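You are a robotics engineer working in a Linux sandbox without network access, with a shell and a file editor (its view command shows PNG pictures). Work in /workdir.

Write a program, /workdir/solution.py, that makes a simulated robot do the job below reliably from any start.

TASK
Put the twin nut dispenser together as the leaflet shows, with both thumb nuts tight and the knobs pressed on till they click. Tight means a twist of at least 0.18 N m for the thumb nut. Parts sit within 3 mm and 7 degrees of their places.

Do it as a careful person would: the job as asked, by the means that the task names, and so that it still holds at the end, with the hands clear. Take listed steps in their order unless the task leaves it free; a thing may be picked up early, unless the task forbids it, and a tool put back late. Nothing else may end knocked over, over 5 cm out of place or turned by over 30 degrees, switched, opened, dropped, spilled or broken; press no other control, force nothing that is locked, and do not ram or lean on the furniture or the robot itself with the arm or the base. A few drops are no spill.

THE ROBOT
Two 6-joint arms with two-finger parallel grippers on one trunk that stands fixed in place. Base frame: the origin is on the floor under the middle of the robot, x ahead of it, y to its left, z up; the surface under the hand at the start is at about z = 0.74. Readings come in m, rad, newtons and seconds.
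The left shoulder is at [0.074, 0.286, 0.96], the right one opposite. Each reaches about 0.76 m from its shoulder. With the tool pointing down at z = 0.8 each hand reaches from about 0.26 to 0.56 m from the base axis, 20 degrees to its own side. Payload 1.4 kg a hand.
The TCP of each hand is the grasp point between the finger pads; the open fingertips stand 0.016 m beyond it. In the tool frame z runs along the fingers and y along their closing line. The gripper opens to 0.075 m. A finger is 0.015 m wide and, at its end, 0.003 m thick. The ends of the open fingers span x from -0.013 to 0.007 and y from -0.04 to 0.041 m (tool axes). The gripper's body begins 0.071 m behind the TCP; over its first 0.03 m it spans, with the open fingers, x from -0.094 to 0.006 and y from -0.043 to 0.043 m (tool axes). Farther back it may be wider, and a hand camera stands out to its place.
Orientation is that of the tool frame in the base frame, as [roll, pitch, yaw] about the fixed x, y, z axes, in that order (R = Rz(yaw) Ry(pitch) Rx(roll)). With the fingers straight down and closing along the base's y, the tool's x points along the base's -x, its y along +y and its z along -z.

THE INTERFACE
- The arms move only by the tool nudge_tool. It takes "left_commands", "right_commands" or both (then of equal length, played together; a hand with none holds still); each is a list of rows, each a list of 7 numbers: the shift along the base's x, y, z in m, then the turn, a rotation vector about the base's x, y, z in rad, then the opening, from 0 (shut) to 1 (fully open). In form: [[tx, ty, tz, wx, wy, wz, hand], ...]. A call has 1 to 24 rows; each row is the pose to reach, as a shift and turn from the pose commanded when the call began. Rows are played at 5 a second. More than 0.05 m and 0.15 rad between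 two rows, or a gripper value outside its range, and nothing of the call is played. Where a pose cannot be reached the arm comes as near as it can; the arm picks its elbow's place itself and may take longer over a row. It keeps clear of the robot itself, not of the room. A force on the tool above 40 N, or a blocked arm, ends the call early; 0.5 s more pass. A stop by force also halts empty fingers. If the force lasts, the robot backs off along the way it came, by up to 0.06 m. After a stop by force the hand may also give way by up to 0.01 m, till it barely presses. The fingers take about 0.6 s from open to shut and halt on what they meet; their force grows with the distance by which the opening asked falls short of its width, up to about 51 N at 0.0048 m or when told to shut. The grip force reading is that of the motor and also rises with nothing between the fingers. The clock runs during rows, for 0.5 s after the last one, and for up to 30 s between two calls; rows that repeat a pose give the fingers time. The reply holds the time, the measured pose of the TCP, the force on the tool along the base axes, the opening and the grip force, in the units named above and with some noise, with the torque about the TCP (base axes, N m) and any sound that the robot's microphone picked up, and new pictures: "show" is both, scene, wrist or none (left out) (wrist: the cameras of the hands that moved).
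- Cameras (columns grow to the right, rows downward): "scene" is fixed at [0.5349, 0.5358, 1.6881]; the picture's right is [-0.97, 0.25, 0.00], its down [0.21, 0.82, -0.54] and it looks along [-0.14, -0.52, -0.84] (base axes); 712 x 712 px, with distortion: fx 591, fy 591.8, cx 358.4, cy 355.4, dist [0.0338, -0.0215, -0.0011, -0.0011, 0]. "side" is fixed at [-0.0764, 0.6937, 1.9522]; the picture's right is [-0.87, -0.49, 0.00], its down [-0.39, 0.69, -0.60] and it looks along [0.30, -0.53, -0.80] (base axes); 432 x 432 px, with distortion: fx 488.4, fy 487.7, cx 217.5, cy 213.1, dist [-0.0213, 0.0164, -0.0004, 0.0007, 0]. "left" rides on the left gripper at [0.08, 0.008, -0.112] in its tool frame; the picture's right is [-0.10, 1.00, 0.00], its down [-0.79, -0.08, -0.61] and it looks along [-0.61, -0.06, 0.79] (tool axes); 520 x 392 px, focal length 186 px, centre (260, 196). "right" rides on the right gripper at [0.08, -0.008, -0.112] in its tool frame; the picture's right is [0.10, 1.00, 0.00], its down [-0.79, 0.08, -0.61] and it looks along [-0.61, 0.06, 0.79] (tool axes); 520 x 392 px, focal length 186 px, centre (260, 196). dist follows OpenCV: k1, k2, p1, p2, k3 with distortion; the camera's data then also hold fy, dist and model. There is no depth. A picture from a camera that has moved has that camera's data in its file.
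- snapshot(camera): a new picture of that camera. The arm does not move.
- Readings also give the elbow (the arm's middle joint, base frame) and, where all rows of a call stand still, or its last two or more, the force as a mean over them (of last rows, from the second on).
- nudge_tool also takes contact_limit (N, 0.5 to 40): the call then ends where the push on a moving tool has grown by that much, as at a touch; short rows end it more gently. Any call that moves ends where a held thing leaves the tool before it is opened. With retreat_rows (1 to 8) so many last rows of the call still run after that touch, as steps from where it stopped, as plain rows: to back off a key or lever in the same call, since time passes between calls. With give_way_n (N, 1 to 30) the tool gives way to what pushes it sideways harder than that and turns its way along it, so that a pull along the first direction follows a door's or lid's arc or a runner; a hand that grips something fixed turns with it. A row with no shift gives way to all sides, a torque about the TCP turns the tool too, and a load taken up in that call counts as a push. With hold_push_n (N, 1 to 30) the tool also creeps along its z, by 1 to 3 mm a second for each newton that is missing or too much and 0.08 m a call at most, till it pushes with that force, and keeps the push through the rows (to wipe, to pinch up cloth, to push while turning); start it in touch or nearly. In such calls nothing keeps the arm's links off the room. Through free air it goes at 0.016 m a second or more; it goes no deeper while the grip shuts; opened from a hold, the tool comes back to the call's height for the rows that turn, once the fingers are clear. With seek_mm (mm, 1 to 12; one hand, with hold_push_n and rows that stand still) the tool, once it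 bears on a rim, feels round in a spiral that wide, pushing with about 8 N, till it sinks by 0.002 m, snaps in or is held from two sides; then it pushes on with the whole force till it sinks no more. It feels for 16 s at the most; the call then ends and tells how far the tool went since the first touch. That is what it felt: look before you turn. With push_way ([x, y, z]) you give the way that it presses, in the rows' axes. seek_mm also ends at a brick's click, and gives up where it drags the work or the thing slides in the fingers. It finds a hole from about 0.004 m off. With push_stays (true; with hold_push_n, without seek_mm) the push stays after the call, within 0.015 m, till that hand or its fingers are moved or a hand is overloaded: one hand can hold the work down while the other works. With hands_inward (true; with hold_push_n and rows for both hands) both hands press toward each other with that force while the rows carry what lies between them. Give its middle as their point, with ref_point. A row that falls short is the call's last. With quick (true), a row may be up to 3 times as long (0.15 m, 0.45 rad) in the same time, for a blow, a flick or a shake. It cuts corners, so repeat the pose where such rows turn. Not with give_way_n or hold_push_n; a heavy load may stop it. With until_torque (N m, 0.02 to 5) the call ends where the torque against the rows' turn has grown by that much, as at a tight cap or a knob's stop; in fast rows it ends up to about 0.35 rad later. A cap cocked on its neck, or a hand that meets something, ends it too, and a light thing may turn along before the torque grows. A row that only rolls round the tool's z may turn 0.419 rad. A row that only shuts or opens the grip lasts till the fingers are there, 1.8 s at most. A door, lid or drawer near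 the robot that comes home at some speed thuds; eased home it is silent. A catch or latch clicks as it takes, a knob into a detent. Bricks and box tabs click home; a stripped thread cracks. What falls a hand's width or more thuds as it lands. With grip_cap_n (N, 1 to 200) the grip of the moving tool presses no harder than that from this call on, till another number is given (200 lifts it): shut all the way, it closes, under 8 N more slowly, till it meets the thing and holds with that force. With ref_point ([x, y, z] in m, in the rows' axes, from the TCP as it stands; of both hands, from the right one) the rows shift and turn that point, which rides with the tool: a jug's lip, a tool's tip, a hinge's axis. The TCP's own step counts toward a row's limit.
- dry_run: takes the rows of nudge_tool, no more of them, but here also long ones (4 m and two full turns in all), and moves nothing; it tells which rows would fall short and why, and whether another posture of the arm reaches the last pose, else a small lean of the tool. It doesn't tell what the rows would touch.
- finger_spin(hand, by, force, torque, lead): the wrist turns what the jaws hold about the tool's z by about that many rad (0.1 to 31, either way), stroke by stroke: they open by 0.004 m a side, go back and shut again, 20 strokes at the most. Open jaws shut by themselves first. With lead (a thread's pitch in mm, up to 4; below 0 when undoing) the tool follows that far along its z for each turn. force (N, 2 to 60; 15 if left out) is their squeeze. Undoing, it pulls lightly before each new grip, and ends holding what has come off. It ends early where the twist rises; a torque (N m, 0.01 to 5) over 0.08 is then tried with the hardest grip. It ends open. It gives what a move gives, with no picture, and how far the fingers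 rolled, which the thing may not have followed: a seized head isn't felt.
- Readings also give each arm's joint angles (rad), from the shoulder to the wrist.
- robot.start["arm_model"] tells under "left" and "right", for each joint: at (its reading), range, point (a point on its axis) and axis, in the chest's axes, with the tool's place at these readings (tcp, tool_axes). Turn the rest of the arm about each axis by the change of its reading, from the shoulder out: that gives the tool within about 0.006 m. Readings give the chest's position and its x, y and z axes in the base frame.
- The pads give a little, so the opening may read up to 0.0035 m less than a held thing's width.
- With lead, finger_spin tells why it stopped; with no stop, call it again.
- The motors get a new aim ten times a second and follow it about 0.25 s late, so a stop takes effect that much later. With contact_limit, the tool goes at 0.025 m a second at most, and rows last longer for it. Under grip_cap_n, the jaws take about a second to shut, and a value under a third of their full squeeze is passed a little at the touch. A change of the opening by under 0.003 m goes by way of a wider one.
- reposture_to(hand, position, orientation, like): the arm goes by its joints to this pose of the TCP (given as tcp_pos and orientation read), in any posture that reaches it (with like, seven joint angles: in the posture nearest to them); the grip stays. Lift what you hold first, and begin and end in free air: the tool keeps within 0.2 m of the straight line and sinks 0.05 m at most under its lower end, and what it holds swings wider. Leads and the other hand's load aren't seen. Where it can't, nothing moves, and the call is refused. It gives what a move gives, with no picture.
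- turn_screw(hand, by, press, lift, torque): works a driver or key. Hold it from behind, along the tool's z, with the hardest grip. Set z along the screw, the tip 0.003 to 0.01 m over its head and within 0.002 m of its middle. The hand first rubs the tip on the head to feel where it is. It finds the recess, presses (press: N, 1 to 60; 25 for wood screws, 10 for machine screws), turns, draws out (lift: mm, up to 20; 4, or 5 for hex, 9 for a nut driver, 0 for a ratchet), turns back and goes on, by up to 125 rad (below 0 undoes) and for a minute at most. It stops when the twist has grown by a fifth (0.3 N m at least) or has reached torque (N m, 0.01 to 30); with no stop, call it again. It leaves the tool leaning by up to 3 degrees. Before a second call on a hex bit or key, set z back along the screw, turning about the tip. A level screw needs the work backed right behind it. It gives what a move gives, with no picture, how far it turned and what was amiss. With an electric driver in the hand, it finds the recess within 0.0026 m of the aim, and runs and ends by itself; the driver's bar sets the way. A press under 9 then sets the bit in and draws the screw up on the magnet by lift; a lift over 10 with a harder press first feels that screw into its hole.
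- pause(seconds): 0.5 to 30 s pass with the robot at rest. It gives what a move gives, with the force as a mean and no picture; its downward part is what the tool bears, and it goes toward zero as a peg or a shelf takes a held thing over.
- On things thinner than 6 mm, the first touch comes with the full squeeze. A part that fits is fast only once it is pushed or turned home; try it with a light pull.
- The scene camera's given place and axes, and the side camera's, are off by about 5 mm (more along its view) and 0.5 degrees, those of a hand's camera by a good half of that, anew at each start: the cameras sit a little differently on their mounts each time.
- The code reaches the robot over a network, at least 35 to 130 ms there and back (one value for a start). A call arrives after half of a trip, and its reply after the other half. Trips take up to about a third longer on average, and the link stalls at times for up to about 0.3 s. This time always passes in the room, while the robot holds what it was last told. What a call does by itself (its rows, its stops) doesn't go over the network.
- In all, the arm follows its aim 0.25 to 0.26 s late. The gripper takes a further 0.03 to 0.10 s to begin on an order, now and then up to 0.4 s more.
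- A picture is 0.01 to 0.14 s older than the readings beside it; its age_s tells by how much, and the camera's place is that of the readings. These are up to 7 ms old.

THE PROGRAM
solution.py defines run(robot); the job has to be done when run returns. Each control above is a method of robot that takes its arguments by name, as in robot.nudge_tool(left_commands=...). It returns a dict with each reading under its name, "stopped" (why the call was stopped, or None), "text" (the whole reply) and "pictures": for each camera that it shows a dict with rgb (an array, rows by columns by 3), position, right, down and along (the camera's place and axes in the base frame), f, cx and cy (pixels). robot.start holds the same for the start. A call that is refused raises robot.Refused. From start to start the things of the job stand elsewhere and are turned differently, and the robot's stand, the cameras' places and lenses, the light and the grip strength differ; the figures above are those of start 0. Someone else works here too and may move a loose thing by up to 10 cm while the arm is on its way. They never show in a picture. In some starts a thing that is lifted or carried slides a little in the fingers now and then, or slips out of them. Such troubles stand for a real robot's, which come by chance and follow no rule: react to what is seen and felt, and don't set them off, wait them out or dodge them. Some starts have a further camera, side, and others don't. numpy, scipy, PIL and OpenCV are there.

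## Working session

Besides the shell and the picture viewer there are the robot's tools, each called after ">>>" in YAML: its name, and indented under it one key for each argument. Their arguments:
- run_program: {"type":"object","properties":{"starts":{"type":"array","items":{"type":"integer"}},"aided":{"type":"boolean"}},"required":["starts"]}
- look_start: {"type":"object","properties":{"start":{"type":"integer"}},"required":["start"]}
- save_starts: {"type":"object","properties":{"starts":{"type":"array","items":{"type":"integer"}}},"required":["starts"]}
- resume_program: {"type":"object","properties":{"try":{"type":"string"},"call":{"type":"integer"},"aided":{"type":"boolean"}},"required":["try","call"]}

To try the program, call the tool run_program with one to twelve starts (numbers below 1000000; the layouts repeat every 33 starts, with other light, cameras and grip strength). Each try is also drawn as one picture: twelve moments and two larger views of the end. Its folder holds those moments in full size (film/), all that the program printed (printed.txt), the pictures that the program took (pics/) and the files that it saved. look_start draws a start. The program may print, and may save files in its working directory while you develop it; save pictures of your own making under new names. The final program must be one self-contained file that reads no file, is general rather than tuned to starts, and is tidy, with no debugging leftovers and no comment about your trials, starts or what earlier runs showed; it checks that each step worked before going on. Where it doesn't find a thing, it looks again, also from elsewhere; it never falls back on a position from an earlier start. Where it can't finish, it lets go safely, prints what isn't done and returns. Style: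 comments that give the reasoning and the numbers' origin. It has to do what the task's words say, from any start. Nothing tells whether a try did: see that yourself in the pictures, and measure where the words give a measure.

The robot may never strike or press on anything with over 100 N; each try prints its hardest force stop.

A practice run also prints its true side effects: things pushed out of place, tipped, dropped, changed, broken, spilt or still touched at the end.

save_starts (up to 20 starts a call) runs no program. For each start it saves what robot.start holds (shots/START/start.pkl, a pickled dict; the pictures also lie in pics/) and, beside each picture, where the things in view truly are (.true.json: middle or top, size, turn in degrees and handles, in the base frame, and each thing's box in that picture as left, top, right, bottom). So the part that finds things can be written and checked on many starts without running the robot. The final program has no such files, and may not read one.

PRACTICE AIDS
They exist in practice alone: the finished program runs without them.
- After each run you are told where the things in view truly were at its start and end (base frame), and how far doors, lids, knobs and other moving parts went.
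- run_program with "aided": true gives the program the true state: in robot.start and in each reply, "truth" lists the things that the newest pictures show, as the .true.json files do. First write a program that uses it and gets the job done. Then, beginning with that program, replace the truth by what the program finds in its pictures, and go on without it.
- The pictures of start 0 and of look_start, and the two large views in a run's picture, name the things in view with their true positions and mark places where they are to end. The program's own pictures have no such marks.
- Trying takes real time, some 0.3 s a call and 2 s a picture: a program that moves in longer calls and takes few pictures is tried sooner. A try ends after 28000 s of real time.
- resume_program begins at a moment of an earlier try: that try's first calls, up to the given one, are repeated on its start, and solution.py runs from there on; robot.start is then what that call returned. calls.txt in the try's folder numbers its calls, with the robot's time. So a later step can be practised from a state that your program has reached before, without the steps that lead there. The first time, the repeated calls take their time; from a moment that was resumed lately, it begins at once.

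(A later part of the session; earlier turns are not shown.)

```bash
cd /workdir; cat src/80_job.py; cat src/65_eyes.py
```

```text
# ------------------------------------------------------------------ the job

# The radius that the stand sweeps as it turns.
SWEPT = 0.152


class Job(Hands):
    def __init__(self, robot):
        super().__init__(robot, World(robot.start))
        # Holds that have been tried, parts that have been put down on the way, and those sought in vain.
        self.shunned, self.detours, self.sought = [], [], []
        self.tight, self.turns = [], 0

        def pair(kinds, x, y, z, entry):
            return [Seat(kind, self.world.stand, at(s * x, y, z), entry) for s, kind in zip((-1, 1), kinds)]

        # The seats, step by step as the leaflet has them. Left is at -x. A nut slides on as far as its thread.
        wheels, hoppers = pair([WHEEL] * 2, STATION, 0, 124.2, 31), pair([HOPPER] * 2, STATION, 0, 130, 8)
        self.steps = [
            pair([CUP] * 2, STATION, 0, DECK, 7),
            [Seat(PLATE, self.world.stand, at(0, 0, POST_TOP), STUD_TOP - POST_TOP)],
            pair([NUT] * 2, STUD, 0, STUD_TOP - 6, 6),
            pair([HOUSING] * 2, STATION, 0, PLATE_TOP - 23, 23),
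            wheels,
            [Seat(KNOB, seat, at(0, -32, 0) @ hinge(0, np.pi / 2), 12.7) for seat in wheels],
            hoppers,
            [Seat(kind, seat, at(0, 0, 100), 8) for kind, seat in zip((RED_LID, GREEN_LID), hoppers)],
            pair(TICKETS, STATION, -57, DECK, 10)]
        self.seats = sum(self.steps, [])
        # A ticket cannot be taken up from the table, so it changes hands in a slot or in the rack.
        self.pockets = self.steps[-1] + [Seat(b.kind, b.parent, b.local, 10) for b in self.world.kit if b.kind in TICKETS]

    def loose(self, *kinds):
        return [b for b in self.world.bodies if b.kind in kinds and all(seat.body is not b for seat in self.seats)]

    def lying(self):
        """The parts that are still on the table."""
        return [body for body in self.loose(*{seat.kind for seat in self.seats}) if not body.parent]

    def unfilled(self, steps):
        return [(seat.kind, seat.pose()) for seats in steps for seat in seats if not seat.body]

    def match(self, seats):
        """Plans for the parts and their seats, the best first: twins go where the two of them get most easily.
        The harder ticket goes first, while the other's slot is free to help."""
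        plans = {body: Carriage(self.world, body, self.shunned) for seat in seats for body in self.loose(seat.kind)}
        costs = {(body, seat): min(plans[body].direct(seat), 6 + 9 * np.isinf(plans[body].taking).all())
                 for seat in seats for body in self.loose(seat.kind)}

        def total(pair):
            others = sum(cost for (b, s), cost in costs.items() if b is not pair[0] and s is not pair[1])
            return (0.99 if pair[0].kind in TICKETS else 1.01) * costs[pair] + others

        return [(plans[body], seat) for body, seat in sorted(costs, key=total)]

    def fetch(self, body, arm, grip, here):
        self.world.belief.attach(body, body.parent, here)
        self.shunned.append((body, arm, grip))
        self.pick(arm, body, grip)

    def carry(self, body, arm, grip, here, there, seat):
        self.fetch(body, arm, grip, here)
        if seat.parent:
            seat.local = inverse(seat.parent.pose()) @ there
            self.insert(arm, seat)
        else:
            self.put_down(arm, there)

    def put_away(self, arm):
        """Empties a hand: a ticket goes back where it came from, anything else to the nearest good place."""
        body = arm.held
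        if body.kind in TICKETS and body.source:
            return self.insert(arm, body.source)
        plan = Carriage(self.world, body, grips=[arm.grip])
        k = plan.holds.index((arm, arm.grip))
        costs, poses = min(map(plan.costs, plan.stations(toppled=body.fallen)),
                           key=lambda table: table[0][k] + norm((table[1][k] - body.pose())[:3, 3]))
        self.put_down(arm, poses[k])

    def set_aside(self, body, taboo=None):
        """Takes a part to a free place, from which it can be fetched even when the dispenser is whole."""
        plan = Carriage(self.world, body, self.shunned).suppose(extra=self.unfilled(self.steps))
        stations = plan.stations(taboo)
        cost, *leg = plan.first_leg(stations) if stations and self.detours.count(body) < 3 else [np.inf]
        if np.isfinite(cost):
            self.carry(body, *leg)
            self.detours.append(body)
        return np.isfinite(cost)

    def foresee(self):
        """Sets aside a part that the growing dispenser would shut in. Tells whether there was one."""
        for k, seats in enumerate(self.steps):
            gone = self.loose(*{seat.kind for seat in sum(self.steps[:k], [])})
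            for body in self.loose(*{seat.kind for seat in seats}):
                if not body.parent and norm(body.middle() - self.world.stand.middle()) < 0.3:
                    plan = Carriage(self.world, body)
                    later = plan.suppose(gone, self.unfilled(self.steps[:k + 1])).ease(plan.place)
                    if later > max(2.5, plan.taking.min() + 1) and self.set_aside(body):
                        return True
        return False

    def unblock(self, plan, seat):
        """Sets aside a part that is in the hand's way to another one, or to its seat. Tells whether there was one."""
        for place in plan.place, seat:
            cost, point = plan.suppose().ease(place), place.pose()[:3, 3]
            for body in self.lying() if cost > 3.5 else ():
                if (body is not plan.body and norm(body.middle() - point) < 0.3
                        and plan.suppose([body]).ease(place) < min(cost, 12) - 2 and self.set_aside(body, (point, 0.2))):
                    return True
        plan.suppose()
        return False

    def rake(self, body):
        """One move toward getting at a low part that lies out of reach: an open hopper is set over it (over a lid's
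        handle) and draws it nearer. Tells whether there was a way."""
        world, plan, pose = self.world, Carriage(self.world, body), body.pose()
        foot = TABLE + (0.018 if body.kind in LIDS else 0.006)

        def passes(kind, start, drag):
            # The shapes are raised a little, so that the table does not count.
            points = apply(shifted(start, 0.008 * EZ), skin(kind))
            return plan.rooms[0].distance(points + np.linspace(0, 1, 12)[:, None, None] * drag).min() > 0.007

        drags = [length * T[:3, 0] for length in (0.07, 0.12, 0.17, 0.23) for T in hinge(2, np.arange(48) * 7.5 * DEG)]
        ends = sorted((plan.ease(Seat(body.kind, None, shifted(pose, drag * 0.85))) + 8 * norm(drag), k)
                      for k, drag in enumerate(drags) if passes(body.kind, pose, drag))
        hoods = [planar(*body.middle()[:2], foot, yaw) for yaw in np.arange(9) * 20 * DEG]
        goals = [Seat(HOPPER, None, hood, drag=drags[k]) for cost, k in ends if cost < 5 for hood in hoods
                 if passes(HOPPER, hood, drags[k])][:30]
        legs = [(hopper, *Carriage(world, hopper, self.shunned, GRIPS[HOPPER] + RAKE_GRIPS).first_leg(goals, 3))
                for hopper in self.lying() if hopper.kind is HOPPER and goals]
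        hopper, cost, arm, grip, here, there, seat = min(legs, key=lambda leg: leg[1], default=[np.inf] * 7)
        if np.isinf(cost):
            return False
        self.detours.append(body)
        if seat.drag is None:
            self.carry(hopper, arm, grip, here, there, seat)
        else:
            self.fetch(hopper, arm, grip, here)
            self.draw(arm, body, there, seat.drag)
            self.put_away(arm)
            body.trust = 0
        return True

    def clear_round(self, body):
        """Sets aside the nearest part that may be in a rake's way. Tells whether there was one."""
        place = body.middle()
        others = sorted((b for b in self.lying() if b is not body), key=lambda b: norm(b.middle() - place))
        return any(self.set_aside(b, (place, 0.2)) for b in others if norm(b.middle() - place) < 0.2)

    def gather(self):
        """Rakes in a part that hardly any grip reaches, even with the other loose parts gone. Tells whether it did."""
        for body in self.lying():
            if body.kind in (NUT, KNOB, *LIDS) and self.detours.count(body) < 5:
                plan = Carriage(self.world, body)
                if plan.taking.min() > 5.5 and plan.suppose(self.lying()).ease(plan.place) > 5.5:
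                    if self.rake(body) or np.isinf(plan.taking).all() and self.clear_round(body):
                        return True
        return False

    def advance(self, seats):
        """Carries one part one leg of its way."""
        world = self.world
        # All that may be in the way is looked for, but only what is needed now has to be found.
        others = [body for body in world.missing() if body not in self.sought]
        self.locate(others, needed=False)
        self.sought += [body for body in others if not body.trust]
        self.locate([world.stand] + [body for body in world.kit if body.kind in [seat.kind for seat in seats]])
        if self.foresee() or self.gather():
            return
        for plan, seat in self.match(seats):
            body = plan.body
            if self.unblock(plan, seat):
                return
            cost, *leg = plan.first_leg([seat], 3 + 2 * self.detours.count(body), self.pockets * (body.kind in TICKETS))
            if np.isfinite(cost):
                self.carry(body, *leg)
                if leg[-1] is seat:
                    seat.body = body
                else:
                    self.detours.append(body)
                return
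        raise Trouble("no grip takes the %s to its place" % seats[0].kind.name)

    def face_front(self):
        """One move toward a stand that faces the robot: it turns round the nearest point that has room for that."""
        world = self.world
        self.turns += 1
        self.locate([world.stand])
        pose = world.stand.pose()
        turn, here = wrap(-np.pi / 2 - yaw_of(pose)), pose[:2, 3]
        grid = here + np.mgrid[-0.1:0.045:0.01, -0.08:0.085:0.01].reshape(2, -1).T
        free = {b: KDTree(apply(b.pose(), skin(b.kind))[:, :2]).query(grid)[0] - SWEPT for b in world.bodies
                if not b.parent and b is not world.stand}
        cost = np.linalg.norm(grid - here, axis=1) / 0.03 + 30 * ramp(grid[:, 0] - world.table[0], 0.13, 0.08)
        # Far from the arms, a hand has to lean over and cannot turn far.
        cost += 6 * ramp(np.min([np.linalg.norm(grid - arm.foot[:2], axis=1) for arm in world.arms.values()], 0), 0.46, 0.6)
        cost += sum((30 if body.kind in SCENERY else 3) * ramp(room, 0.022, 0) for body, room in free.items())
        for body, room in free.items():
            if room[cost.argmin()] < 0.008 and body.kind not in SCENERY and self.set_aside(body, (grid[cost.argmin()], SWEPT + 0.02)):
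                return
        turns = np.linspace(0, turn, 2 + int(abs(turn) / (8 * DEG)))
        places = here + np.outer(ramp(abs(turns), 0, 22 * DEG), grid[cost.argmin()] - here)
        self.twirl(np.array([planar(*place, TABLE, yaw_of(pose) + t) for place, t in zip(places, turns)]))

    def screw(self, seat):
        nut = seat.body
        bottom = Seat(NUT, seat.parent, shifted(seat.local, -6 * MM * EZ))
        self.locate([self.world.stand])
        tight, height = self.tighten(nut, bottom), bottom.offset(nut)[2]
        if height > 4.5 * MM:
            seat.body = None
            raise Trouble("the thumb nut has not caught its thread")
        if not tight or height > 2.5 * MM:
            raise Trouble("the thumb nut is not tight")
        self.tight.append(seat)
        seat.local = bottom.local
        self.world.belief.impose(nut, bottom.pose(), spread(0.3, (0.5, 0.5, np.inf)), bottom.pose())

    def recover(self):
        """After a mishap: empties the hands and takes them clear."""
        for arm in self.world.arms.values():
            body, seat, arm.load = arm.held, arm.target, np.zeros(6)
            if body and not arm.holds() and seat and norm(seat.offset(body)[:2]) < 0.012:
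                # It may have dropped into its seat; if so, it is taken from there and put in properly.
                self.leave(arm, seat)
            elif body and not arm.holds():
                arm.held = None
                self.world.mislay(body)
                self.fingers(arm, arm.grip.opening)
            elif not body and arm.opening == 0:
                self.let_go(arm, min(arm.width + 0.016, OPEN))
                self.withdraw(arm)
            if arm.astray:
                self.travel(arm, polar(arm, *PARK))
                self.regain(arm)
            if arm.held:
                self.put_away(arm)
        for seat in self.seats:
            if seat.body and not seat.body.parent:
                seat.body = None

    def undone(self):
        return [seat for seat in self.seats if not seat.body or (seat.kind is NUT and seat not in self.tight)]

    def proceed(self):
        """Makes the next move in the leaflet's order."""
        undone = self.undone()
        seats = next([seat for seat in step if seat in undone] for step in self.steps if undone[0] in step)
        screwed = [seat for seat in seats if seat.body]
        # Knobs and tickets go on from the front, so the stand has to face the robot. The plate gives a hold
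        # to turn it by until the housings cover it.
        askew = abs(wrap(yaw_of(self.world.stand.pose()) + np.pi / 2)) > (12 if self.turns else 45) * DEG
        if screwed:
            self.screw(screwed[0])
        elif seats[0].kind is HOUSING and len(seats) == 2 and askew and self.turns < 14:
            self.face_front()
        else:
            self.advance(seats)

    def assemble(self):
        """Goes on, clearing up after each mishap, for as long as that gets the work further."""
        self.survey()
        least, patience, last = np.inf, 0, Trouble("the parts do not get to their places")
        while self.undone():
            if len(self.undone()) < least:
                least, patience = len(self.undone()), 30
            if patience <= 0:
                raise last
            try:
                self.recover()
                self.proceed()
                patience -= 1
            except (Trouble, ValueError) as trouble:
                last, patience = trouble, patience - 3

    def finish(self):
        """Leaves the hands empty and clear of the work."""
        for _ in range(4):
            try:
                self.recover()
                return self.park(*self.world.arms.values())
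            except Exception as trouble:
                print("While clearing up: %s." % trouble)


def run(robot):
    cv2.setNumThreads(1)
    job = Job(robot)
    try:
        job.assemble()
        print("The dispenser is put together.")
    except Exception as trouble:
        print("Not finished: %s. Still to do: %s." % (trouble, ", ".join(seat.kind.name for seat in job.undone())))
    job.finish()


# ------------------------------------------------------------------ looking

def polar(arm, azimuth, radius, height, tilt):
    """A tool pose in front of an arm's foot; the azimuth (degrees) counts away from the other arm."""
    return (frame(arm.foot * (1, 1, 0)) @ hinge(2, -arm.side * azimuth * DEG) @ frame((radius, 0, height))
            @ hinge(1, -tilt * DEG) @ DOWN)


# From these poses the hands' cameras cover the table, and pass 0.1 m above the tallest part.
SURVEY = [(-45, 0.30, 1.0, 0), (-15, 0.36, 1.02, 12), (10, 0.24, 0.98, -5), (30, 0.36, 1.02, 12), (60, 0.30, 1.0, 0)]
PARK = 35, 0.2, 1.05, 10


class Eyes(Mover):
    def look(self, camera, *watched, fingers=False):
        """Takes in the last reply's picture from this camera, or else a new one."""
        picture = self.pictures.pop(camera, None) or self.robot.snapshot(camera=camera)["pictures"][camera]
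        self.view, seen = self.world.absorb(camera, picture, watched, fingers)
        return seen

    def park(self, *arms):
        for arm in arms:
            if norm(arm.pose()[:3, 3] - polar(arm, *PARK)[:3, 3]) > 0.05:
                self.travel(arm, polar(arm, *PARK))

    def use(self, arm):
        """Gets the other arm out of the way."""
        self.park(*[other for other in self.world.arms.values() if other is not arm])

    def overview(self, least):
        """Searches the pictures of the fixed cameras."""
        for camera in "scene", "side":
            if camera in self.robot.start["pictures"]:
                self.look(camera)
                self.world.discover(self.view, least)

    def tour(self, least, done=lambda: False):
        """Searches the table with both hands' cameras."""
        arms = self.world.arms
        for poses in zip(SURVEY, SURVEY[::-1]):
            if not done():
                self.both([polar(arm, *pose) for arm, pose in zip(arms.values(), poses)], show="wrist")
                for name in arms:
                    self.look(name, fingers=True)
                    self.world.discover(self.view, least)

    def inspect(self, point, least):
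        """Searches round a point of the table from close by."""
        arm = min(self.world.arms.values(), key=lambda a: norm((point - a.foot)[:2]))
        x, y, _ = point - arm.foot
        self.use(arm)
        # The camera looks 37 degrees ahead of the fingers.
        pose = polar(arm, np.clip(-arm.side * np.arctan2(y, x) / DEG, -80, 80), np.clip(np.hypot(x, y) - 0.12, 0.2, 0.44), 0.94, 0)
        room = Room(self.world, arm)
        for rise in 0, 0.05, 0.1:
            if room.clearance(arm.solve(shifted(pose, rise * EZ)[None])[0], OPEN)[0] > 0.03:
                self.travel(arm, shifted(pose, rise * EZ), OPEN, show="wrist")
                self.look(arm.name)
                self.world.discover(self.view, least)
                break

    def survey(self):
        """The first look round: it finds the kit, and shows how the arms and cameras differ from their readings."""
        world = self.world
        self.overview(0.55)
        for name in world.arms:
            self.look(name, fingers=True)
        self.both([polar(arm, *PARK) for arm in world.arms.values()], show="scene")
        self.overview(0.55)
        self.tour(0.55)
        self.locate([world.stand])
        # Only small features tell the stand's front from its back.
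        self.inspect(world.stand.middle(), 0.55)
        world.review(self.view, world.stand)
        self.confirm(world.kit)

    def confirm(self, bodies):
        """Has a close look at those of the bodies that the pictures have not borne out well."""
        for body in bodies:
            if 0 < body.trust < 0.75 and not body.parent and body.kind not in SCENERY:
                self.inspect(body.middle(), 0.55)
                if body.trust:
                    self.world.review(self.view, body)

    def locate(self, bodies, needed=True):
        """Looks until these bodies are found: where they were last, from the fixed cameras, then all over."""
        world = self.world

        def lost():
            return [body.root() for body in bodies if not body.root().trust]

        sought = lost()
        for least in 0.55, 0.42, 0.3:
            for body in lost():
                if body in lost() and body.middle()[2] > TABLE / 2:
                    body.fallen |= least < 0.5
                    self.inspect(body.middle(), least)
            if lost():
                self.park(*world.arms.values())
                self.overview(least)
                self.tour(least, lambda: not lost())
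            if not lost():
                self.confirm(sought)
                sought = lost()
        if needed and lost():
            raise Trouble("cannot find the " + lost()[0].kind.name)
```

```bash
cd /workdir; cat src/70_hands.py
```

```text
# ------------------------------------------------------------------ taking and placing parts

# For each part: the squeeze (N); how near (mm, along its x and y) it is brought to its seat before it is let in,
# which is a little under half of what the seat and its chamfers catch; and the rounds of feeling for the seat,
# which are few where that is loose itself.
HANDLING = {STAND: (200,), CUP: (15, 1.0, 1.0, 3), PLATE: (38, 0.8, 0.8, 4), NUT: (30, 0.7, 0.7, 6),
            HOUSING: (25, 1.1, 1.1, 6), WHEEL: (18, 1.4, 0.8, 3), KNOB: (38, 0.8, 0.8, 3), HOPPER: (25, 1.1, 1.1, 4),
            **dict.fromkeys(LIDS, (25, 1.2, 1.2, 3)), **dict.fromkeys(TICKETS, (10, 0.7, 0.9, 4))}
GAP = 4 * MM


class Hands(Eyes):
    def approach(self, arm, body, grip):
        """Brings the open fingers round a part, having seen from just above it that it is still there."""
        def above(margin):
            T = body.pose() @ grip.T
            top = apply(body.pose(), body.kind.mesh.points)[:, 2].max()
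            return shifted(T, (max(top - apply(T, (0, 0, 0.016))[2], 0) + margin) * EZ + out)

        # To the wall of a hopper that lies on its side, one finger has to go in by the opening.
        out = 0.03 * body.pose()[:3, 2] * (body.kind is HOPPER and body.toppled() and grip.width < 5 * MM)
        self.use(arm)
        expected, lost = body.middle(), self.world.missing()
        self.travel(arm, above(0.025), grip.opening, show="wrist")
        quality = self.look(arm.name, body).get(body, 1)
        if quality < (0.25 if body.parent else 0.55 * credit(body.middle(), body.refuted)) and body.kind not in TICKETS:
            self.world.refute(body)
        if self.world.missing() != lost:
            self.world.discover(self.view, 0.55)
            raise Trouble("something has been moved")
        if self.world.review(self.view, body) or norm(body.middle() - expected) > 0.02:
            raise Trouble("the %s lies otherwise than it seemed" % body.kind.name)
        goal = body.pose() @ grip.T
        for _ in range(2):
            self.line(arm, above(0.008))
            self.steer(arm, above(0.008), np.eye(4), spread((3, 2.5, 4), 4), tries=2)
            self.line(arm, shifted(goal, out), goal)
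            self.steer(arm, goal, np.eye(4), spread((2, 3, 1.8), 3), tries=3)
            if norm((goal - arm.pose())[:3, 3]) < 8 * MM:
                return
        self.withdraw(arm)
        self.world.stir(body)
        arm.astray = True
        raise Trouble("the fingers do not get round the " + body.kind.name)

    def shut(self, arm, body, grip, harder=0):
        self.fingers(arm, 0, grip_cap_n=HANDLING[body.kind][0] + harder)
        if abs(arm.width - grip.width) > min(4 * MM, 0.6 * grip.width):
            self.world.stir(body)
            if not body.parent or arm.width < 0.3 * grip.width and body.kind not in TICKETS:
                self.world.refute(body)
            raise Trouble("the fingers missed the " + body.kind.name)

    def pick(self, arm, body, grip):
        self.approach(arm, body, grip)
        self.shut(arm, body, grip, 0.6 * HANDLING[body.kind][0] * (body.toppled() and body.kind in (HOPPER, HOUSING)))
        body.source = body.parent and Seat(body.kind, body.parent, body.local, 10)
        self.world.take(arm, body, grip)
        # A hard grip flings what slips from it, so a light part is carried with little more than it needs.
        light = body.kind not in (PLATE, HOPPER) and not body.toppled() and not body.source
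        self.line(arm, shifted(arm.pose(), 0.035 * (body.source.pose()[:3, 2] if body.source else EZ)), show="wrist",
                  **({"grip_cap_n": 11} if light else {}))
        self.watch(arm, 0.2)

    def watch(self, arm, slide, *others):
        """Looks at the held part, which may have slid a little."""
        self.world.stir(arm.held, slide)
        return self.look(arm.name, arm.held, *others).get(arm.held, 1)

    def let_go(self, arm, opening):
        """Opens the fingers once the arm has stopped pushing."""
        arm.held, arm.load = None, np.zeros(6)
        self.play(arm, [arm.q + arm.sag] * 2, [0, opening])

    def put_down(self, arm, pose):
        body = arm.held
        self.travel(arm, shifted(pose, 0.025 * EZ) @ inverse(body.local), show="wrist")
        self.watch(arm, 0.3)
        self.line(arm, shifted(pose, -3 * MM * EZ) @ inverse(body.local), speed=0.25, free=False)
        place = shifted(pose, (body.pose() - pose)[:3, 3] * (1, 1, 0))
        self.let_go(arm, arm.grip.ajar)
        self.world.lay(body, place, 3, 3)
        body.trust = self.world.SURE
        self.withdraw(arm, show="wrist")
        if self.look(arm.name, body).get(body, 1) < 0.4:
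            self.world.mislay(body)

    def draw(self, arm, body, pose, drag):
        """Sets the hopper in the hand over a body, at this pose, and draws the body over the table with it."""
        hopper, expected = arm.held, body.middle()
        self.travel(arm, shifted(pose, 0.035 * EZ) @ inverse(hopper.local), show="wrist")
        self.watch(arm, 0.3, body)
        pose = shifted(pose, (body.middle() - expected) * (1, 1, 0))
        for shift in 0.028 * EZ, *np.linspace(0 * drag, drag, 2 + int(norm(drag) / 0.04)):
            self.line(arm, shifted(pose, shift) @ inverse(hopper.local), speed=0.3)
            self.steer(arm, shifted(pose, shift), hopper.local, spread((3, 3, 2), 3), tries=2)
        # The body trails at the hopper's wall.
        self.world.lay(body, shifted(body.pose(), drag * (1 - 0.015 / norm(drag))), 12, 0)
        self.line(arm, shifted(arm.pose(), 0.045 * EZ))

    @staticmethod
    def aim(arm, seat, height):
        """The tool's pose that holds its part this far out of the seat."""
        return seat.pose() @ frame(height * EZ) @ inverse(arm.held.local)

    @staticmethod
    def stroke(arm):
        """The joints' turns that take the held part a metre along its z. A joint that moves stops a little off its
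        aim and spoils what it has been steered to, so as few take part as keep the stroke fairly straight.
        Upward, the shoulder does it alone."""
        pose = arm.held.pose()
        J, weights = arm.steering(pose), np.array([1, 1, 30, 0.05, 0.05, 0.05])

        def plan(joints):
            A = J[:, joints] * weights[:, None]
            turn = np.linalg.solve(A.T @ A + 1e-4 * np.eye(len(joints)), A[2]) @ np.eye(6)[joints]
            turn /= (J @ turn)[2]
            scatter = (J[:2] - np.outer(J[:2] @ turn, J[2]))[:, joints] * SCATTER[joints]
            return norm(np.r_[scatter.ravel(), 2 * MM * J[:2] @ turn, 0.3 * MM * J[3:5] @ turn]), turn

        return min(map(plan, [[1]] if pose[2, 2] > 0.7 else SUBSETS), key=lambda entry: entry[0])[1]

    def line_up(self, arm, seat, stroke, aside):
        """Brings the held part to just before its seat, by eye, and gives the point that it is aimed at. One camera
        judges distance worst, so after a miss the part is brought aside (mm) along the line of sight."""
        kind = seat.kind
        x, y = HANDLING[kind][1:3]
        size = kind.radius / MM
        slack = spread((x, y, 1.8), np.array([min(1.5 / size, 0.035)] * 2 + [1.2 * y / size if kind.period else 0.3]) / DEG)
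        sight = apply(inverse(seat.pose()), self.world.cameras[arm.name].pose()[:3, 3]) * (1, 1, 0)
        mouth = frame(seat.entry * EZ + aside * MM * sight / norm(sight))
        self.line(arm, self.aim(arm, seat, seat.entry + GAP + 2 * MM), speed=0.3, grip_cap_n=HANDLING[kind][0])
        self.steer(arm, seat.pose() @ mouth, arm.held.local, 2 * slack, stroke, GAP, 2)
        for _ in range(3):
            self.watch(arm, 0.12, seat.parent)
            if self.steer(arm, seat.pose() @ mouth, arm.held.local, slack, stroke, GAP, 6) < 4 * MM:
                break
        return mouth[:2, 3]

    def rub(self, arm, seat, aim, depth, rounds, push=2.5):
        """Drags the held part round the aim in a widening spiral, with a light push (N), till it has sunk to this depth.
        After 6 rounds the spiral is 4 mm wide. A part with corners is also twisted to and fro."""
        J, stroke, t = arm.steering(arm.held.pose()), self.stroke(arm), np.arange(10 * rounds)[:, None]
        give = J / STIFFNESS
        turns = np.linalg.solve(give[:3] @ J[:3].T, give[:3])[:2]
        size, out, ahead = 0.15 + t / 70, np.c_[np.cos(0.8 * t), np.sin(0.8 * t)], np.c_[-np.sin(0.8 * t), np.cos(0.8 * t)]
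        path = arm.q + (4 * MM * size * out + aim - seat.offset(arm.held)[:2]) @ turns
        # The commands lead by the joints' friction and the rim's. Joints that stand still are made ready to go down.
        lead = np.clip(2 * ahead @ turns - 0.6 * np.sign(stroke) * (abs(stroke) > 0.7), -1, 1) * arm.band * (0.7 + 0.6 * size)
        loads = 0.6 * push * size * ahead @ give[:2] - push * give[2] + 0.2 * np.sin(1.9 * t) * give[5] * (seat.kind.period > 0)
        for commands in np.split(path + arm.sag + lead + loads, rounds):
            if seat.offset(arm.held)[2] > depth:
                self.play(arm, commands)
        return seat.offset(arm.held)[2] <= depth

    def enter(self, arm, seat, stroke, aim):
        """Lets the part into the mouth of its seat, and feels for it if the part comes down on the rim."""
        if norm(seat.offset(arm.held)[:2] - aim) > 6 * MM:
            return False
        self.follow(arm, [arm.q + stroke * (seat.entry - seat.offset(arm.held)[2] - 6 * MM)], 0.12, free=False)
        depth = max(seat.entry - 3.5 * MM, seat.offset(arm.held)[2] - 3 * MM)
        return self.rub(arm, seat, aim, depth, HANDLING[seat.kind][3])

    def sink(self, arm, seat):
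        """Takes a part that has entered to the bottom of its seat."""
        for shake in False, True:
            if shake:
                self.rub(arm, seat, (0, 0), MM, 2, 3.5)
            self.line(arm, self.aim(arm, seat, -3 * MM), speed=0.25, free=False, show="wrist")
            quality = self.watch(arm, 0.3, seat.parent)
            offset = seat.offset(arm.held)
            if offset[2] < 3 * MM:
                break
        # What is this far in and upright will drop the rest of the way.
        return (-4 * MM < offset[2] < max(3 * MM, seat.entry - 0.014) and norm(offset[:2]) < 4.5 * MM
                and seat.tilt(arm.held) < 12 * DEG and quality > 0.35)

    def press(self, arm, seat, aim):
        """Slides a knob along its shaft and presses till it clicks; from about 9 N on the stand would tip.
        The wheel has 3 mm of play behind it, so a knob that stops far short of that has met the shaft's end."""
        home = self.aim(arm, seat, -3 * MM)
        self.line(arm, home, speed=0.15, free=False)
        if not self.rub(arm, seat, aim, 2 * MM, HANDLING[KNOB][3]):
            return False
        # The knob only takes when it is square to the shaft, so it is rocked (degrees) as the push (N) grows.
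        for push, *rock in (1.5, 0, 0), (3, 0, 0), (3, 3, 0), (3, -3, 0), (3, 0, 3), (3, 0, -3), (5, 0, 0):
            if "snap" in self.heard:
                break
            # The shaft is 26 mm over the plate and its end 69 mm before the housing's back edge, so a level push
            # would tip the housing. It has to slope down by more than that ratio.
            J, up = arm.steering(arm.held.pose())[:3], seat.pose()[2, :3]
            arm.load = -push * (EZ + 0.5 * up) @ J / STIFFNESS
            goal = home @ arm.held.local @ turned(np.r_[rock, 0] * DEG) @ inverse(arm.held.local)
            self.line(arm, goal, speed=0.15, free=False)
        arm.load = np.zeros(6)
        return "snap" in self.heard

    def insert(self, arm, seat):
        body, arm.target, self.heard = arm.held, seat, ""
        self.travel(arm, self.aim(arm, seat, seat.entry + HOVER), show="wrist")
        self.watch(arm, 0.25, seat.parent)
        for aside in 0, 1.5, -1.5, 0, 3, -3:
            if not self.world.stand.trust:
                raise Trouble("the stand has been moved")
            stroke = self.stroke(arm)
            aim = self.line_up(arm, seat, stroke, aside)
            if self.enter(arm, seat, stroke, aim) and (self.press(arm, seat, aim) if seat.kind is KNOB else self.sink(arm, seat)):
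                break
            out = seat.entry + 0.012 - seat.offset(body)[2]
            self.line(arm, shifted(arm.pose(), out * seat.pose()[:3, 2]), speed=0.3, show="wrist")
            self.world.stir(seat.parent, 0.2)
            self.watch(arm, 0.6, seat.parent)
        else:
            raise Trouble("the %s does not go in" % seat.kind.name)
        self.leave(arm, seat)

    def leave(self, arm, seat):
        """Lets go of a part at its seat, and sees that it sits there."""
        body, loose, fell = arm.held, (2, 8, 2) if seat.kind is WHEEL else 2, not arm.holds() or "thud" in self.heard
        self.let_go(arm, arm.grip.ajar)
        body.parent, body.local = seat.parent, seat.local
        self.world.belief.forget(body, spread(1.5, loose))
        self.withdraw(arm, show="both")
        quality = self.look(arm.name, body).get(body, 1)
        best, least = max(quality, self.look("scene").get(body, 0)), 0.7 if fell else 0.5
        if best < least:
            self.park(arm)
            best = max(best, self.look("scene", body).get(body, 0), self.look(arm.name, body).get(body, 0))
        offset = seat.offset(body)
        if best < least:
            self.world.mislay(body)
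            raise Trouble("the %s is not in its seat" % body.kind.name)
        askew = offset[2] > 3.5 * MM or norm(offset[:2]) > 4.5 * MM or seat.tilt(body) > 7 * DEG
        if askew and quality > 0.6 and seat.kind is not KNOB:
            raise Trouble("the %s sits askew" % body.kind.name)
        self.world.belief.impose(body, seat.pose(), spread((1.2, 1.2, 0.4), np.multiply(loose, (0.5, 0.7, 1))), seat.pose())

    def sweep(self, nut):
        """The arm, grip and stretch of yaws that turn a nut the farthest in one stroke, clockwise from above."""
        best, yaws = (0.5,), -np.arange(48) * 15 * DEG
        for arm in self.world.arms.values():
            room = Room(self.world, arm, [nut], other_arm=False)
            for grip in GRIPS[NUT]:
                poses = nut.pose() @ hinge(2, yaws) @ grip.T
                costs = np.tile(posture_cost(room, poses[:24], [0 * EZ, 0.035 * EZ], grip.opening), 2)
                onward = (costs[1:] < 2.5) & (abs(np.diff(arm.solve(poses)[0], axis=0)).max(1) < 0.5)
                for first in np.flatnonzero(costs[:24] < 2.5):
                    steps = np.argmin(np.r_[onward[first:first + 14], False])
                    worth = steps - grip.tilt / 12 - costs[first:first + steps + 1].mean()
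                    if steps > 1 and worth + 9 > best[0]:
                        best = worth + 9, arm, grip, yaws[first], steps * 15 * DEG
        if len(best) == 1:
            raise Trouble("no room to turn the thumb nut")
        return best[1:]

    def swing(self, arm, nut, grip, start, end, speed, rise=0.0):
        """Commands that take the tool round a nut from one yaw to another, in an arch that rises so high,
        or bearing down by so much."""
        turns = hinge(2, np.linspace(start, end, 15))
        turns[1:-1 if rise > 0 else None, 2, 3] = rise
        path = self.paced(arm, arm.solve(nut.pose() @ turns @ grip.T)[0], speed)
        return self.led(arm, [*path, path[-1]])

    def tighten(self, nut, bottom):
        """Screws a nut down its 6 turns of 1 mm, till the twist is 0.25 N m more than the joints' friction shows.
        The pads slip on its knurl at 0.2 to 0.6 N m, which is too little to turn the stand or strip the thread.

        Slipping pads soon roll off the nut, so the last turns go bit by bit, and the twist is read after each."""
        arm, grip, first, span = self.sweep(nut)
        self.world.belief.attach(nut, nut.parent, nut.pose() @ hinge(2, first))
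        self.approach(arm, nut, grip)
        left, twists, slips = bottom.offset(nut)[2] / MM, [], 0
        # In an arm that is stretched out, fast joints read as a large force.
        pace = 2.7 - ramp(grip.tilt, 12, 36)
        while True:
            # After a slip, the pads press harder and stop at another place of the knurl.
            self.shut(arm, nut, grip, 3 * min(slips, 3))
            near, width = slips or left - span / (2 * np.pi) < 0.5, arm.width
            yaws = np.linspace((20, 28, 13)[slips % 3] * DEG, span, int(span / (45 * DEG)) + 1) if near else [span]
            for start, end in zip([0, *yaws], yaws):
                # Till it has caught its thread, an arm that trails its command could lift the nut off the stud.
                bear = -8 * MM * (len(twists) < 2)
                self.play(arm, self.swing(arm, nut, grip, -start, -end, 1.6 if near else min(pace, 2.1), bear), quick=True)
                left -= (end - start) / (2 * np.pi)
                twists.append(self.reply[arm.name + "_moment"][2])
                if twists[-1] > 0.19 or arm.width < width - 1.8 * MM:
                    slips += 1
                    break
            nut.local[2, 3] = bottom.local[2, 3] + max(left, 0) * MM
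            tight = twists[-1] > 0.25 + np.clip(np.median(twists), 0.06, 0.11)
            if tight or left < -2.5 or slips > 15:
                break
            self.play(arm, [arm.command, *self.swing(arm, nut, grip, -end, 0, pace, 4 * MM)], grip.opening, quick=True)
            self.steer(arm, nut.pose() @ grip.T, np.eye(4), spread((2.5, 3, 2.2), 4), tries=2)
        self.let_go(arm, grip.opening)
        self.world.stir(self.world.stand, 0.15)
        self.world.belief.loosen(nut, spread((0, 0, 2), 0))
        self.withdraw(arm, show="both")
        self.look(arm.name, self.world.stand)
        return tight

    def grasp_for(self, poses):
        """The arm and grip that can follow the stand through the most of these poses, and through how many."""
        stand, best = self.world.stand, (-np.inf, None, None, 0)
        for arm in self.world.arms.values():
            room = Room(self.world, arm, [b for b in self.world.bodies if b.root() is stand], other_arm=False)
            for grip in GRIPS[STAND]:
                costs = posture_cost(room, poses @ grip.T, [0 * EZ, 0.045 * EZ], grip.opening)
                smooth = abs(np.diff(arm.solve(poses @ grip.T)[0], axis=0)).max(1) < 0.4
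                count = np.argmin(np.r_[(costs < 2) & np.r_[True, smooth], False])
                if count > 1 and count - abs(grip.tilt) / 6 - costs[:count].mean() > best[0]:
                    best = count - abs(grip.tilt) / 6 - costs[:count].mean(), arm, grip, count
        if not best[1]:
            raise Trouble("no grip can turn the stand")
        return best[1:]

    def twirl(self, poses):
        """Slides the stand through as many of these poses as one grip allows. It weighs over 2 kg, too much to carry,
        so the hand takes 12 N of that off the table and leads by the friction that is left."""
        stand, flat = self.world.stand, [0, 1, 5]
        arm, grip, count = self.grasp_for(poses)
        self.approach(arm, stand, grip)
        self.shut(arm, stand, grip)
        hold = inverse(stand.pose()) @ arm.pose()
        wrench = np.array([0, 0, 12, 0, 0, np.sign(difference(poses[1], poses[0])[5])], float)
        for piece in np.array_split(poses[1:count], count // 2):
            path, J = arm.solve(piece @ hold)[0], arm.steering(frame(stand.pose()[:3, 3]))
            arm.load = wrench @ J / STIFFNESS
            self.follow(arm, path, 0.6, free=False)
            wrench[flat] += 0.6 * np.linalg.solve(J[flat] / STIFFNESS @ J[flat].T, J[flat] @ (path[-1] - arm.q))
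            pose = arm.pose() @ inverse(hold)
            self.world.lay(stand, planar(*pose[:2, 3], TABLE, yaw_of(pose)), 6, 5)
        self.play(arm, np.linspace(arm.command, arm.q + arm.sag, 5))
        self.let_go(arm, grip.opening)
        self.withdraw(arm, show="both")
        self.look(arm.name, stand)
        self.look("scene", stand)
```

```bash
cd /workdir; cat src/50_plan.py
```

```text
# ------------------------------------------------------------------ keeping clear

def skin(kind, step=0.03):
    """Points all over a part's boxes, a step apart at the most."""
    return np.vstack([np.stack(np.meshgrid(*[np.linspace(a, b, 2 + int((b - a) / step)) for a, b in box]), -1)
                      .reshape(-1, 3) for box in kind.boxes])


def footprint(kind, pose):
    """Points all over a part as it is seen from above."""
    return np.unique(apply(pose, skin(kind, 0.014))[:, :2].round(3), axis=0)


class Room:
    """All that one arm has to keep clear of: the table, the robot, and the bodies but for those left out."""

    def __init__(self, world, arm, without=(), extra=(), other_arm=True):
        self.arm, self.edge = arm, world.table[0]
        placed_kinds = [(b.kind, b.pose()) for b in world.bodies if b not in without and b.root() is not arm]
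        boxes = [(T @ frame(box.mean(1)), np.diff(box)[:, 0] / 2, kind.period == 0)
                 for kind, T in [*placed_kinds, *extra] for box in kind.boxes]
        self.poses, self.halves, self.round = (np.array(x) for x in zip(*boxes))
        self.other = next(a.balls(a.q, a.width) for a in world.arms.values() if a is not arm) if other_arm else None

    def distance(self, points):
        """Distance of each point (last axis x, y, z) from the nearest body or the table."""
        flat = points.reshape(-1, 3)
        least = flat[:, 2] - TABLE
        for T, half, is_round in zip(self.poses, self.halves, self.round):
            extent = abs(T[:3, :3]) @ half + 0.09
            near = np.flatnonzero(np.all(abs(flat - T[:3, 3]) < extent, axis=1))
            if len(near):
                local = (flat[near] - T[:3, 3]) @ T[:3, :3]
                gap = abs(local) - half
                if is_round:
                    gap = np.c_[np.hypot(local[:, 0], local[:, 1]) - half[0], gap[:, 2]]
                outside = np.linalg.norm(np.maximum(gap, 0), axis=1) + np.minimum(gap.max(1), 0)
                least[near] = np.minimum(least[near], outside)
        return least.reshape(points.shape[:-1])

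    def clearance(self, q, width, load=None):
        """Free room round the arm at each of the readings q. load is a held part's kind and pose in the tool."""
        centres, radii = self.arm.balls(q, width)
        if load:
            points = apply(self.arm.tool(q) @ load[1], skin(load[0]))
            centres, radii = np.concatenate([centres, points], 1), np.r_[radii, np.zeros(points.shape[1])]
        free = self.distance(centres) - radii
        # The robot's own guard takes the hand for thicker than it is, and stops it short of the trunk.
        guarded = np.where(radii > 0, np.maximum(radii, 0.021), 0) + 0.01
        for box in TRUNK.reshape(-1, 3, 2) * MM:
            gap = np.maximum(abs(centres - box.mean(1)) - np.diff(box)[:, 0] / 2, 0)
            free = np.minimum(free, np.linalg.norm(gap, axis=2) - guarded)
        free = free.min(1)
        if self.other:
            spots, sizes = (x[self.other[1] > 0.011] for x in self.other)
            squares = (centres ** 2).sum(2)[..., None] - 2 * centres @ spots.T + (spots ** 2).sum(1)
            free = np.minimum(free, (np.sqrt(np.maximum(squares, 0)) - sizes - radii[:, None]).min((1, 2)) - 0.015)
        return free


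def strain(q, spare):
    """A cost that grows as an arm nears its full reach or a joint's end, and is infinite beyond."""
    margin = np.minimum(q - LIMITS[:, 0], LIMITS[:, 1] - q).min(-1)
    cost = 1.5 * ramp(spare, 0.05, 0.008) ** 2 + 3 * ramp(spare, 0.008, 0.003) + ramp(margin, 0.3, 0.06) ** 2
    cost += 0.08 * q[..., 5] ** 2 + 0.1 * (q[..., 4] - 1.57) ** 2
    return np.where((spare > 0.003) & (margin > 0.06) & (abs(q[..., 0]) < 1.9), cost, np.inf)


def posture_cost(room, poses, shifts, width):
    """The cost of working at each of the tool poses and at these shifts from them.
    Where nothing else will do, the margin round the links may be used up."""
    q, spare = room.arm.solve(np.array([shifted(poses, shift) for shift in shifts]))
    # A camera that is over the robot's deck does not see the table just beyond it.
    cost = strain(q, spare).max(0) + 2 * (apply(poses, (0.08, 0, -0.112))[:, 0] < TRUNK[0, 1] * MM)
    cost += sum(2 * (abs(q[0] - balked).max(1) < 0.25) for balked in room.arm.balked)
    fit = np.flatnonzero(np.isfinite(cost))
    if len(fit):
        free = room.clearance(q[:, fit].reshape(-1, 6), width).reshape(len(shifts), -1).min(0)
        cost[fit] += np.where(free > -4 * MM, 1.5 * ramp(free, 8 * MM, 0) ** 2 + 6 * ramp(free, MM, -4 * MM), np.inf)
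    return cost


def between(a, b, step=0.06):
    return np.linspace(a, b, 2 + int(abs(b - a).max() / step))


def route(room, start, goal, width, load=None):
    """Readings to pass on the way from start to goal: the shortest of some detours that keeps 25 mm clear,
    or as much as the two ends allow. Also gives by how much it falls short of that."""
    arm = room.arm

    def exits(q):
        T = arm.tool(q)
        back = T[:3, 2]
        ways = [EZ, -back, (EZ - back) * 0.7, -back * (1, 1, 0)] + [0.5 * EZ + EX] * bool(load)
        shifts = [d * way for d in (0.04, 0.09, 0.16) for way in ways]
        near, spare = arm.solve(np.array([shifted(T, shift) for shift in shifts]))
        raised = [q - (0, a, 0, 0, 0, 0) for a in (0.12, 0.25, 0.45)]
        folded = [np.r_[q[0], a, b, c, np.pi / 2, q[5] * k] for a, b, c in ((-0.2, 1.75, 1.1), (-0.6, 2.2, 1.0)) for k in (1, 0)]
        return [q, *near[np.isfinite(strain(near, spare))], *raised, *folded]

    ends = arm.tool(np.array([start, goal]))[:, :3, 3]
    given = room.clearance(np.array([start, goal]), width, load)

    def shortfall(a, b):
        q = between(a, b)
        away = np.linalg.norm(arm.tool(q)[:, None, :3, 3] - ends, axis=2)
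        needed = np.minimum(0.025, (given - 2 * MM + 0.2 * away).min(1))
        return max((needed - room.clearance(q, width, load)).max(), 0)

    def length(a, b):
        plain = np.max(abs(b - a) * (1.5, 1.5, 1.2, 1, 1, 1)) + 0.2 * norm(b - a)
        if not load:
            return plain
        # A part that falls bounces the farther the higher it was, so it is carried low and well inside the table's edge.
        x, _, z = apply(arm.tool(between(a, b, 0.15)) @ load[1], load[0].middle).T
        return plain * (1 + 6 * ramp(x - room.edge - 0.6 * (z - TABLE), 0.06, -0.06).mean())

    outs = [(q, shortfall(start, q)) for q in exits(start)]
    ins = [(q, shortfall(q, goal)) for q in exits(goal)]
    ways = sorted(((length(start, a) + length(a, b) + length(b, goal) + 300 * max(lack_a, lack_b), i, j)
                   for i, (a, lack_a) in enumerate(outs) for j, (b, lack_b) in enumerate(ins)))
    best = np.inf, None, None
    for cost, i, j in ways:
        if cost >= best[0]:
            break
        lacks = [outs[i][1], shortfall(outs[i][0], ins[j][0]), ins[j][1]]
        if cost + 300 * lacks[1] < best[0]:
            best = cost + 300 * lacks[1], [start, outs[i][0], ins[j][0], goal], lacks
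    # In a tight spot, the two stations are then moved about at random for as long as that helps.
    _, path, lacks = best
    random = np.random.default_rng(0)
    for trial in range(240):
        if max(lacks) < 3 * MM:
            break
        k = 1 + trial % 2
        T = nudged(arm.tool(path[k]), random.random() * random.standard_normal(6) * spread(50, 12))
        q, spare = arm.solve(T)
        if np.isfinite(strain(q, spare)):
            both = [shortfall(path[k - 1], q), shortfall(q, path[k + 1])]
            if norm(both) < norm(lacks[k - 1:k + 1]):
                path[k], lacks[k - 1:k + 1] = q, both
    return path[1:], max(lacks)


# ------------------------------------------------------------------ grips

class Grip:
    """A way to hold a part: the fingers close to width round the point (x, y), with their tips at height tip
    (mm; the part lies as rest says). The fingers point by tilt toward yaw, which is across the closing line.
    clumsy is what it costs to put the part into its seat with this grip."""

    def __init__(self, tip, width, tilt, yaw=90, x=0, y=0, gap=10, clumsy=0.0, rest=np.eye(4)):
        lean = tilt * DEG
        below = 9 * np.cos(lean) + (7.4 if tilt > 0 else 3) * abs(np.sin(lean))
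        self.T = inverse(rest) @ at(x, y, tip + below) @ hinge(2, yaw * DEG) @ hinge(1, -lean) @ DOWN @ inverse(PINCH)
        self.width, self.opening = width * MM, min((width + 2 * gap) * MM, OPEN)
        self.ajar = min(self.opening, self.width + 0.012)
        self.tilt, self.cost, self.clumsy = tilt, ((tilt - 12) / 45) ** 2, clumsy


def leaning(first, last, step=6, **how):
    return [Grip(tilt=tilt, **how) for tilt in range(first, last + 1, step)]


LID_GRIPS = leaning(-6, 66, tip=13.5, width=35.2) + leaning(-6, 66, tip=13.5, width=13, yaw=0)
TICKET_GRIPS = (leaning(-30, 66, tip=24, width=54)
                + [g for yaw in (0, 180) for g in leaning(0, 66, tip=28, width=3.4, yaw=yaw, clumsy=0.5)])
GRIPS = {
    # The stand is held by the plate, once that is screwed on.
    STAND: [g for yaw in (0, 180) for g in leaning(-12, 48, tip=POST_TOP - 4, width=54, yaw=yaw)]
    + [g for yaw in (90, -90) for g in leaning(-12, 48, tip=POST_TOP, width=62.4, yaw=yaw)],
    CUP: leaning(-6, 60, tip=27, width=54),
    # With a finger in each square hole, the plate hangs in balance and the camera sees both studs.
    PLATE: leaning(-6, 54, tip=2, width=62.4) + leaning(-6, 48, tip=2, width=54, yaw=0, clumsy=5),
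    NUT: leaning(0, 54, tip=3.5, width=24.6),
    HOUSING: leaning(-6, 66, tip=44, width=58) + leaning(48, 60, tip=46, width=58, y=-14, clumsy=1)
    + [g for x in (-16, 16) for g in leaning(-6, 66, tip=44, width=48, yaw=0, x=x, clumsy=1)],
    # By the two upper vanes: the lower ones leave the fingers no room in the housing.
    WHEEL: leaning(-6, 54, tip=7, width=21.7, gap=8) + leaning(-6, 54, tip=7, width=21.7, gap=8, yaw=-90),
    # Unless the tool leans well over, the knob hides from the camera the shaft that it has to go on.
    KNOB: leaning(-30, 12, tip=3.5, width=28.5, clumsy=5) + leaning(18, 18, tip=3.5, width=28.5, clumsy=0.8)
    + leaning(24, 54, tip=3.5, width=28.5),
    # From a tool that leans far over, the camera no longer has the hopper's foot in view.
    HOPPER: leaning(-6, 48, tip=88, width=55.3, yaw=0) + leaning(54, 54, tip=88, width=55.3, yaw=0, clumsy=2)
    + leaning(60, 78, tip=88, width=55.3, yaw=0, clumsy=8)
    + [g for x in (-41.5, 41.5) for first, last, clumsy in ((-6, 48, 0.5), (54, 66, 8))
       for g in leaning(first, last, tip=88, width=2.5, x=x, gap=12, clumsy=clumsy)],
    RED_LID: LID_GRIPS, GREEN_LID: LID_GRIPS, RED_TICKET: TICKET_GRIPS, GREEN_TICKET: TICKET_GRIPS}
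# Held by its near end, a hopper reaches farthest.
RAKE_GRIPS = leaning(30, 72, tip=88, width=55.3, yaw=0, x=-26)
# Grips (tip, width, y) for each way of lying toppled, from either side. A hopper on its broad side is taken by a wall.
RESCUES = {kind: [g for rest, (tip, width, y) in zip(TOPPLED[kind], places) for yaw in (90, -90) if width
                  for g in leaning(-54, 54, 12, tip=tip, width=width, y=y, yaw=yaw, rest=rest, clumsy=12)]
           for kind, places in {CUP: [(15, 53, -12), (24, 47.5, 0)], NUT: [(3.5, 24.6, -1.7), (3.5, 24.6, -2.5), (1.5, 24.6, 0)],
                                KNOB: [(5, 28.5, 3), (5, 28.5, 0)], HOUSING: [(14, 58, -13), (19, 48, -5), (22, 58, 0)],
                                HOPPER: [(0, 0, 0), (55, 55.3, -25)], RED_TICKET: [(-0.5, 54, -9), (-0.5, 54, 9)],
                                GREEN_TICKET: [(-0.5, 54, -9), (-0.5, 54, 9)]}.items()}


def likenesses(kind):
    """The turns about its z that leave a part as it was."""
    return hinge(2, np.arange(0, 2 * np.pi - 0.01, kind.period or 15 * DEG))


def grip_costs(room, grips, poses, shifts, release):
    """For each grip, the cost of holding a part at the best of these like poses and at shifts from it, and that pose."""
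    costs = np.full((len(grips), len(poses)), np.inf)
    widths = np.array([g.ajar if release else g.opening for g in grips])
    for width in set(widths):
        rows = np.flatnonzero(widths == width)
        tools = np.array([poses @ grips[k].T for k in rows])
        costs[rows] = posture_cost(room, tools.reshape(-1, 4, 4), [0 * EZ, *shifts], width).reshape(len(rows), -1)
    return costs.min(1), poses[costs.argmin(1)]


# ------------------------------------------------------------------ carrying

HOVER = 0.018


class Seat:
    """Where a part belongs on its support, and how far (mm) it travels there after it could first touch.
    The support is a body, the seat of one, or None for the table, over which the part may have to be drawn by drag."""

    def __init__(self, kind, support, local, entry=0, drag=None):
        self.kind, self.support, self.local, self.entry, self.drag, self.body = kind, support, local, entry * MM, drag, None

    @property
    def parent(self):
        return getattr(self.support, "body", None) or self.support

    def pose(self):
        return self.parent.pose() @ self.local if self.parent else self.local

    def shifts(self):
        """Where else the hand has to be able to take the part."""
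        if self.parent:
            return [(self.entry + HOVER) * self.pose()[:3, 2]]
        return [0.035 * EZ] + ([] if self.drag is None else [self.drag / 2, self.drag])

    def offset(self, body):
        return step_of(inverse(self.pose()) @ body.pose())

    def tilt(self, body):
        """How far the body leans out of true; a wheel may turn on its shaft."""
        return norm(self.offset(body)[[3, 5] if self.kind is WHEEL else [3, 4]])


def free_spots(world, others, shape, taboo):
    """Places on the table, spread before the two arms, where a footprint has room between the others (a tree of points).
    taboo is a point and a distance to keep from it."""
    x0, x1, y0, y1 = world.table
    front = max(x0, 0.19) - shape[:, 0].min() + 0.015
    grid = np.mgrid[front:0.6:0.015, max(y0 + 0.1, -0.6):min(y1 - 0.1, 0.6):0.015].reshape(2, -1).T
    points = grid[:, None] + shape
    free = others.query(points, distance_upper_bound=0.06)[0].min(1)
    if taboo:
        free = np.minimum(free, np.linalg.norm(points - taboo[0][:2], axis=2).min(1) - taboo[1])
    spots = []
    for wish in (0.36, 0), (0.27, 0), (0.36, 0.16), (0.36, -0.16), (0.42, 0.35), (0.42, -0.35), (0.52, 0.2), (0.52, -0.2):
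        cost = np.linalg.norm(grid - wish, axis=1) / 0.1 + 2 * ramp(free, 0.06, 0.014) + 99 * (free < 0.014)
        if cost.min() < 9 and all(norm(grid[cost.argmin()] - spot) > 0.04 for spot in spots):
            spots.append(grid[cost.argmin()])
    return spots


class Carriage:
    """Plans how a part gets to its seat: by which arm and grip, and where it is put down to be taken anew."""

    def __init__(self, world, body, shunned=(), grips=None):
        self.world, self.body, self.place = world, body, Seat(body.kind, None, body.pose())
        self.grips = grips or GRIPS[body.kind] + RESCUES.get(body.kind, []) * body.fallen
        self.holds = [(arm, grip) for arm in world.arms.values() for grip in self.grips]
        self.own = np.array([grip.cost + 0.4 * shunned.count((body, arm, grip)) for arm, grip in self.holds])
        self.taking, self.here = self.suppose().costs(self.place)

    def suppose(self, without=(), extra=()):
        """From now on the costs are those without some bodies, and with extra shapes."""
        self.rooms = [Room(self.world, arm, [self.body, *without], extra, other_arm=False) for arm in self.world.arms.values()]
        return self

    def costs(self, seat):
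        """For each hold, the cost of taking the part from a seat or bringing it there, and its best like pose."""
        pose, kind = seat.pose(), self.body.kind
        tables = [grip_costs(room, self.grips, pose @ likenesses(kind), seat.shifts(), bool(seat.parent)) for room in self.rooms]
        costs, poses = (np.concatenate(column) for column in zip(*tables))
        if seat.parent:
            costs += [grip.clumsy for _, grip in self.holds]
        elif pose[2, 2] < 0.9 and seat is not self.place:
            costs += 1
        if any(norm(b.middle() - apply(pose, kind.middle)) < 0.012 for b in self.world.bodies if b is not self.body):
            costs += np.inf
        return costs, poses

    def ease(self, *seats):
        return sum(self.costs(seat)[0].min() for seat in seats)

    def direct(self, seat):
        return (self.taking + self.own + self.costs(seat)[0]).min()

    def stations(self, taboo=None, toppled=False):
        """Seats on the table; a part that has fallen may have to be turned over in steps."""
        kind, seats = self.body.kind, []
        others = KDTree(np.vstack([footprint(b.kind, b.pose()) for b in self.world.bodies if b is not self.body]))
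        for rest in rests(kind, toppled):
            period = kind.period if abs(rest[2, 2]) > 0.9 else 2 * np.pi
            for T in hinge(2, np.arange(0, period - 0.01 if period else 0.1, 30 * DEG)) @ rest:
                spots = free_spots(self.world, others, footprint(kind, T), taboo)
                seats += [Seat(kind, None, shifted(T, (x, y, TABLE))) for x, y in spots[:8 if rest[2, 2] > 0.9 else 3]]
        return seats

    def first_leg(self, goals, detour=np.inf, pockets=()):
        """The first leg of the best way to one of the goals: its cost, arm and grip, the like pose to take the part
        at, the one to bring it to, and that seat. detour is the cost of putting it down at a station on the way."""
        seats, tables = list(goals), [self.costs(seat) for seat in goals]
        costs = np.array([table[0] for table in tables])
        # Of several goals, those are better that leave more ways to take the part again.
        onward = np.minimum(costs, 3).mean(1)
        onward -= onward.min()
        # A part that is taken up from its side hangs badly in the fingers, so it had better be stood up first.
        rash = 12 * self.body.toppled()
        if (self.taking + self.own + costs).min() + rash > detour + 0.5 and np.isfinite(self.taking).any():
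            seats += [*pockets, *self.stations(toppled=self.body.toppled())]
            tables += [self.costs(seat) for seat in seats[len(goals):]]
            costs, onward = np.array([table[0] for table in tables]), np.r_[onward, [np.inf] * (len(seats) - len(goals))]
            for _ in range(3):
                onward = np.minimum(onward, detour + (costs + self.own + (costs + onward[:, None]).min(0)).min(1))
        total = self.taking + self.own + costs + onward[:, None]
        total[:len(goals)] += rash
        i, k = np.unravel_index(total.argmin(), total.shape)
        return total[i, k], *self.holds[k], self.here[k], tables[i][1][k], seats[i]
```

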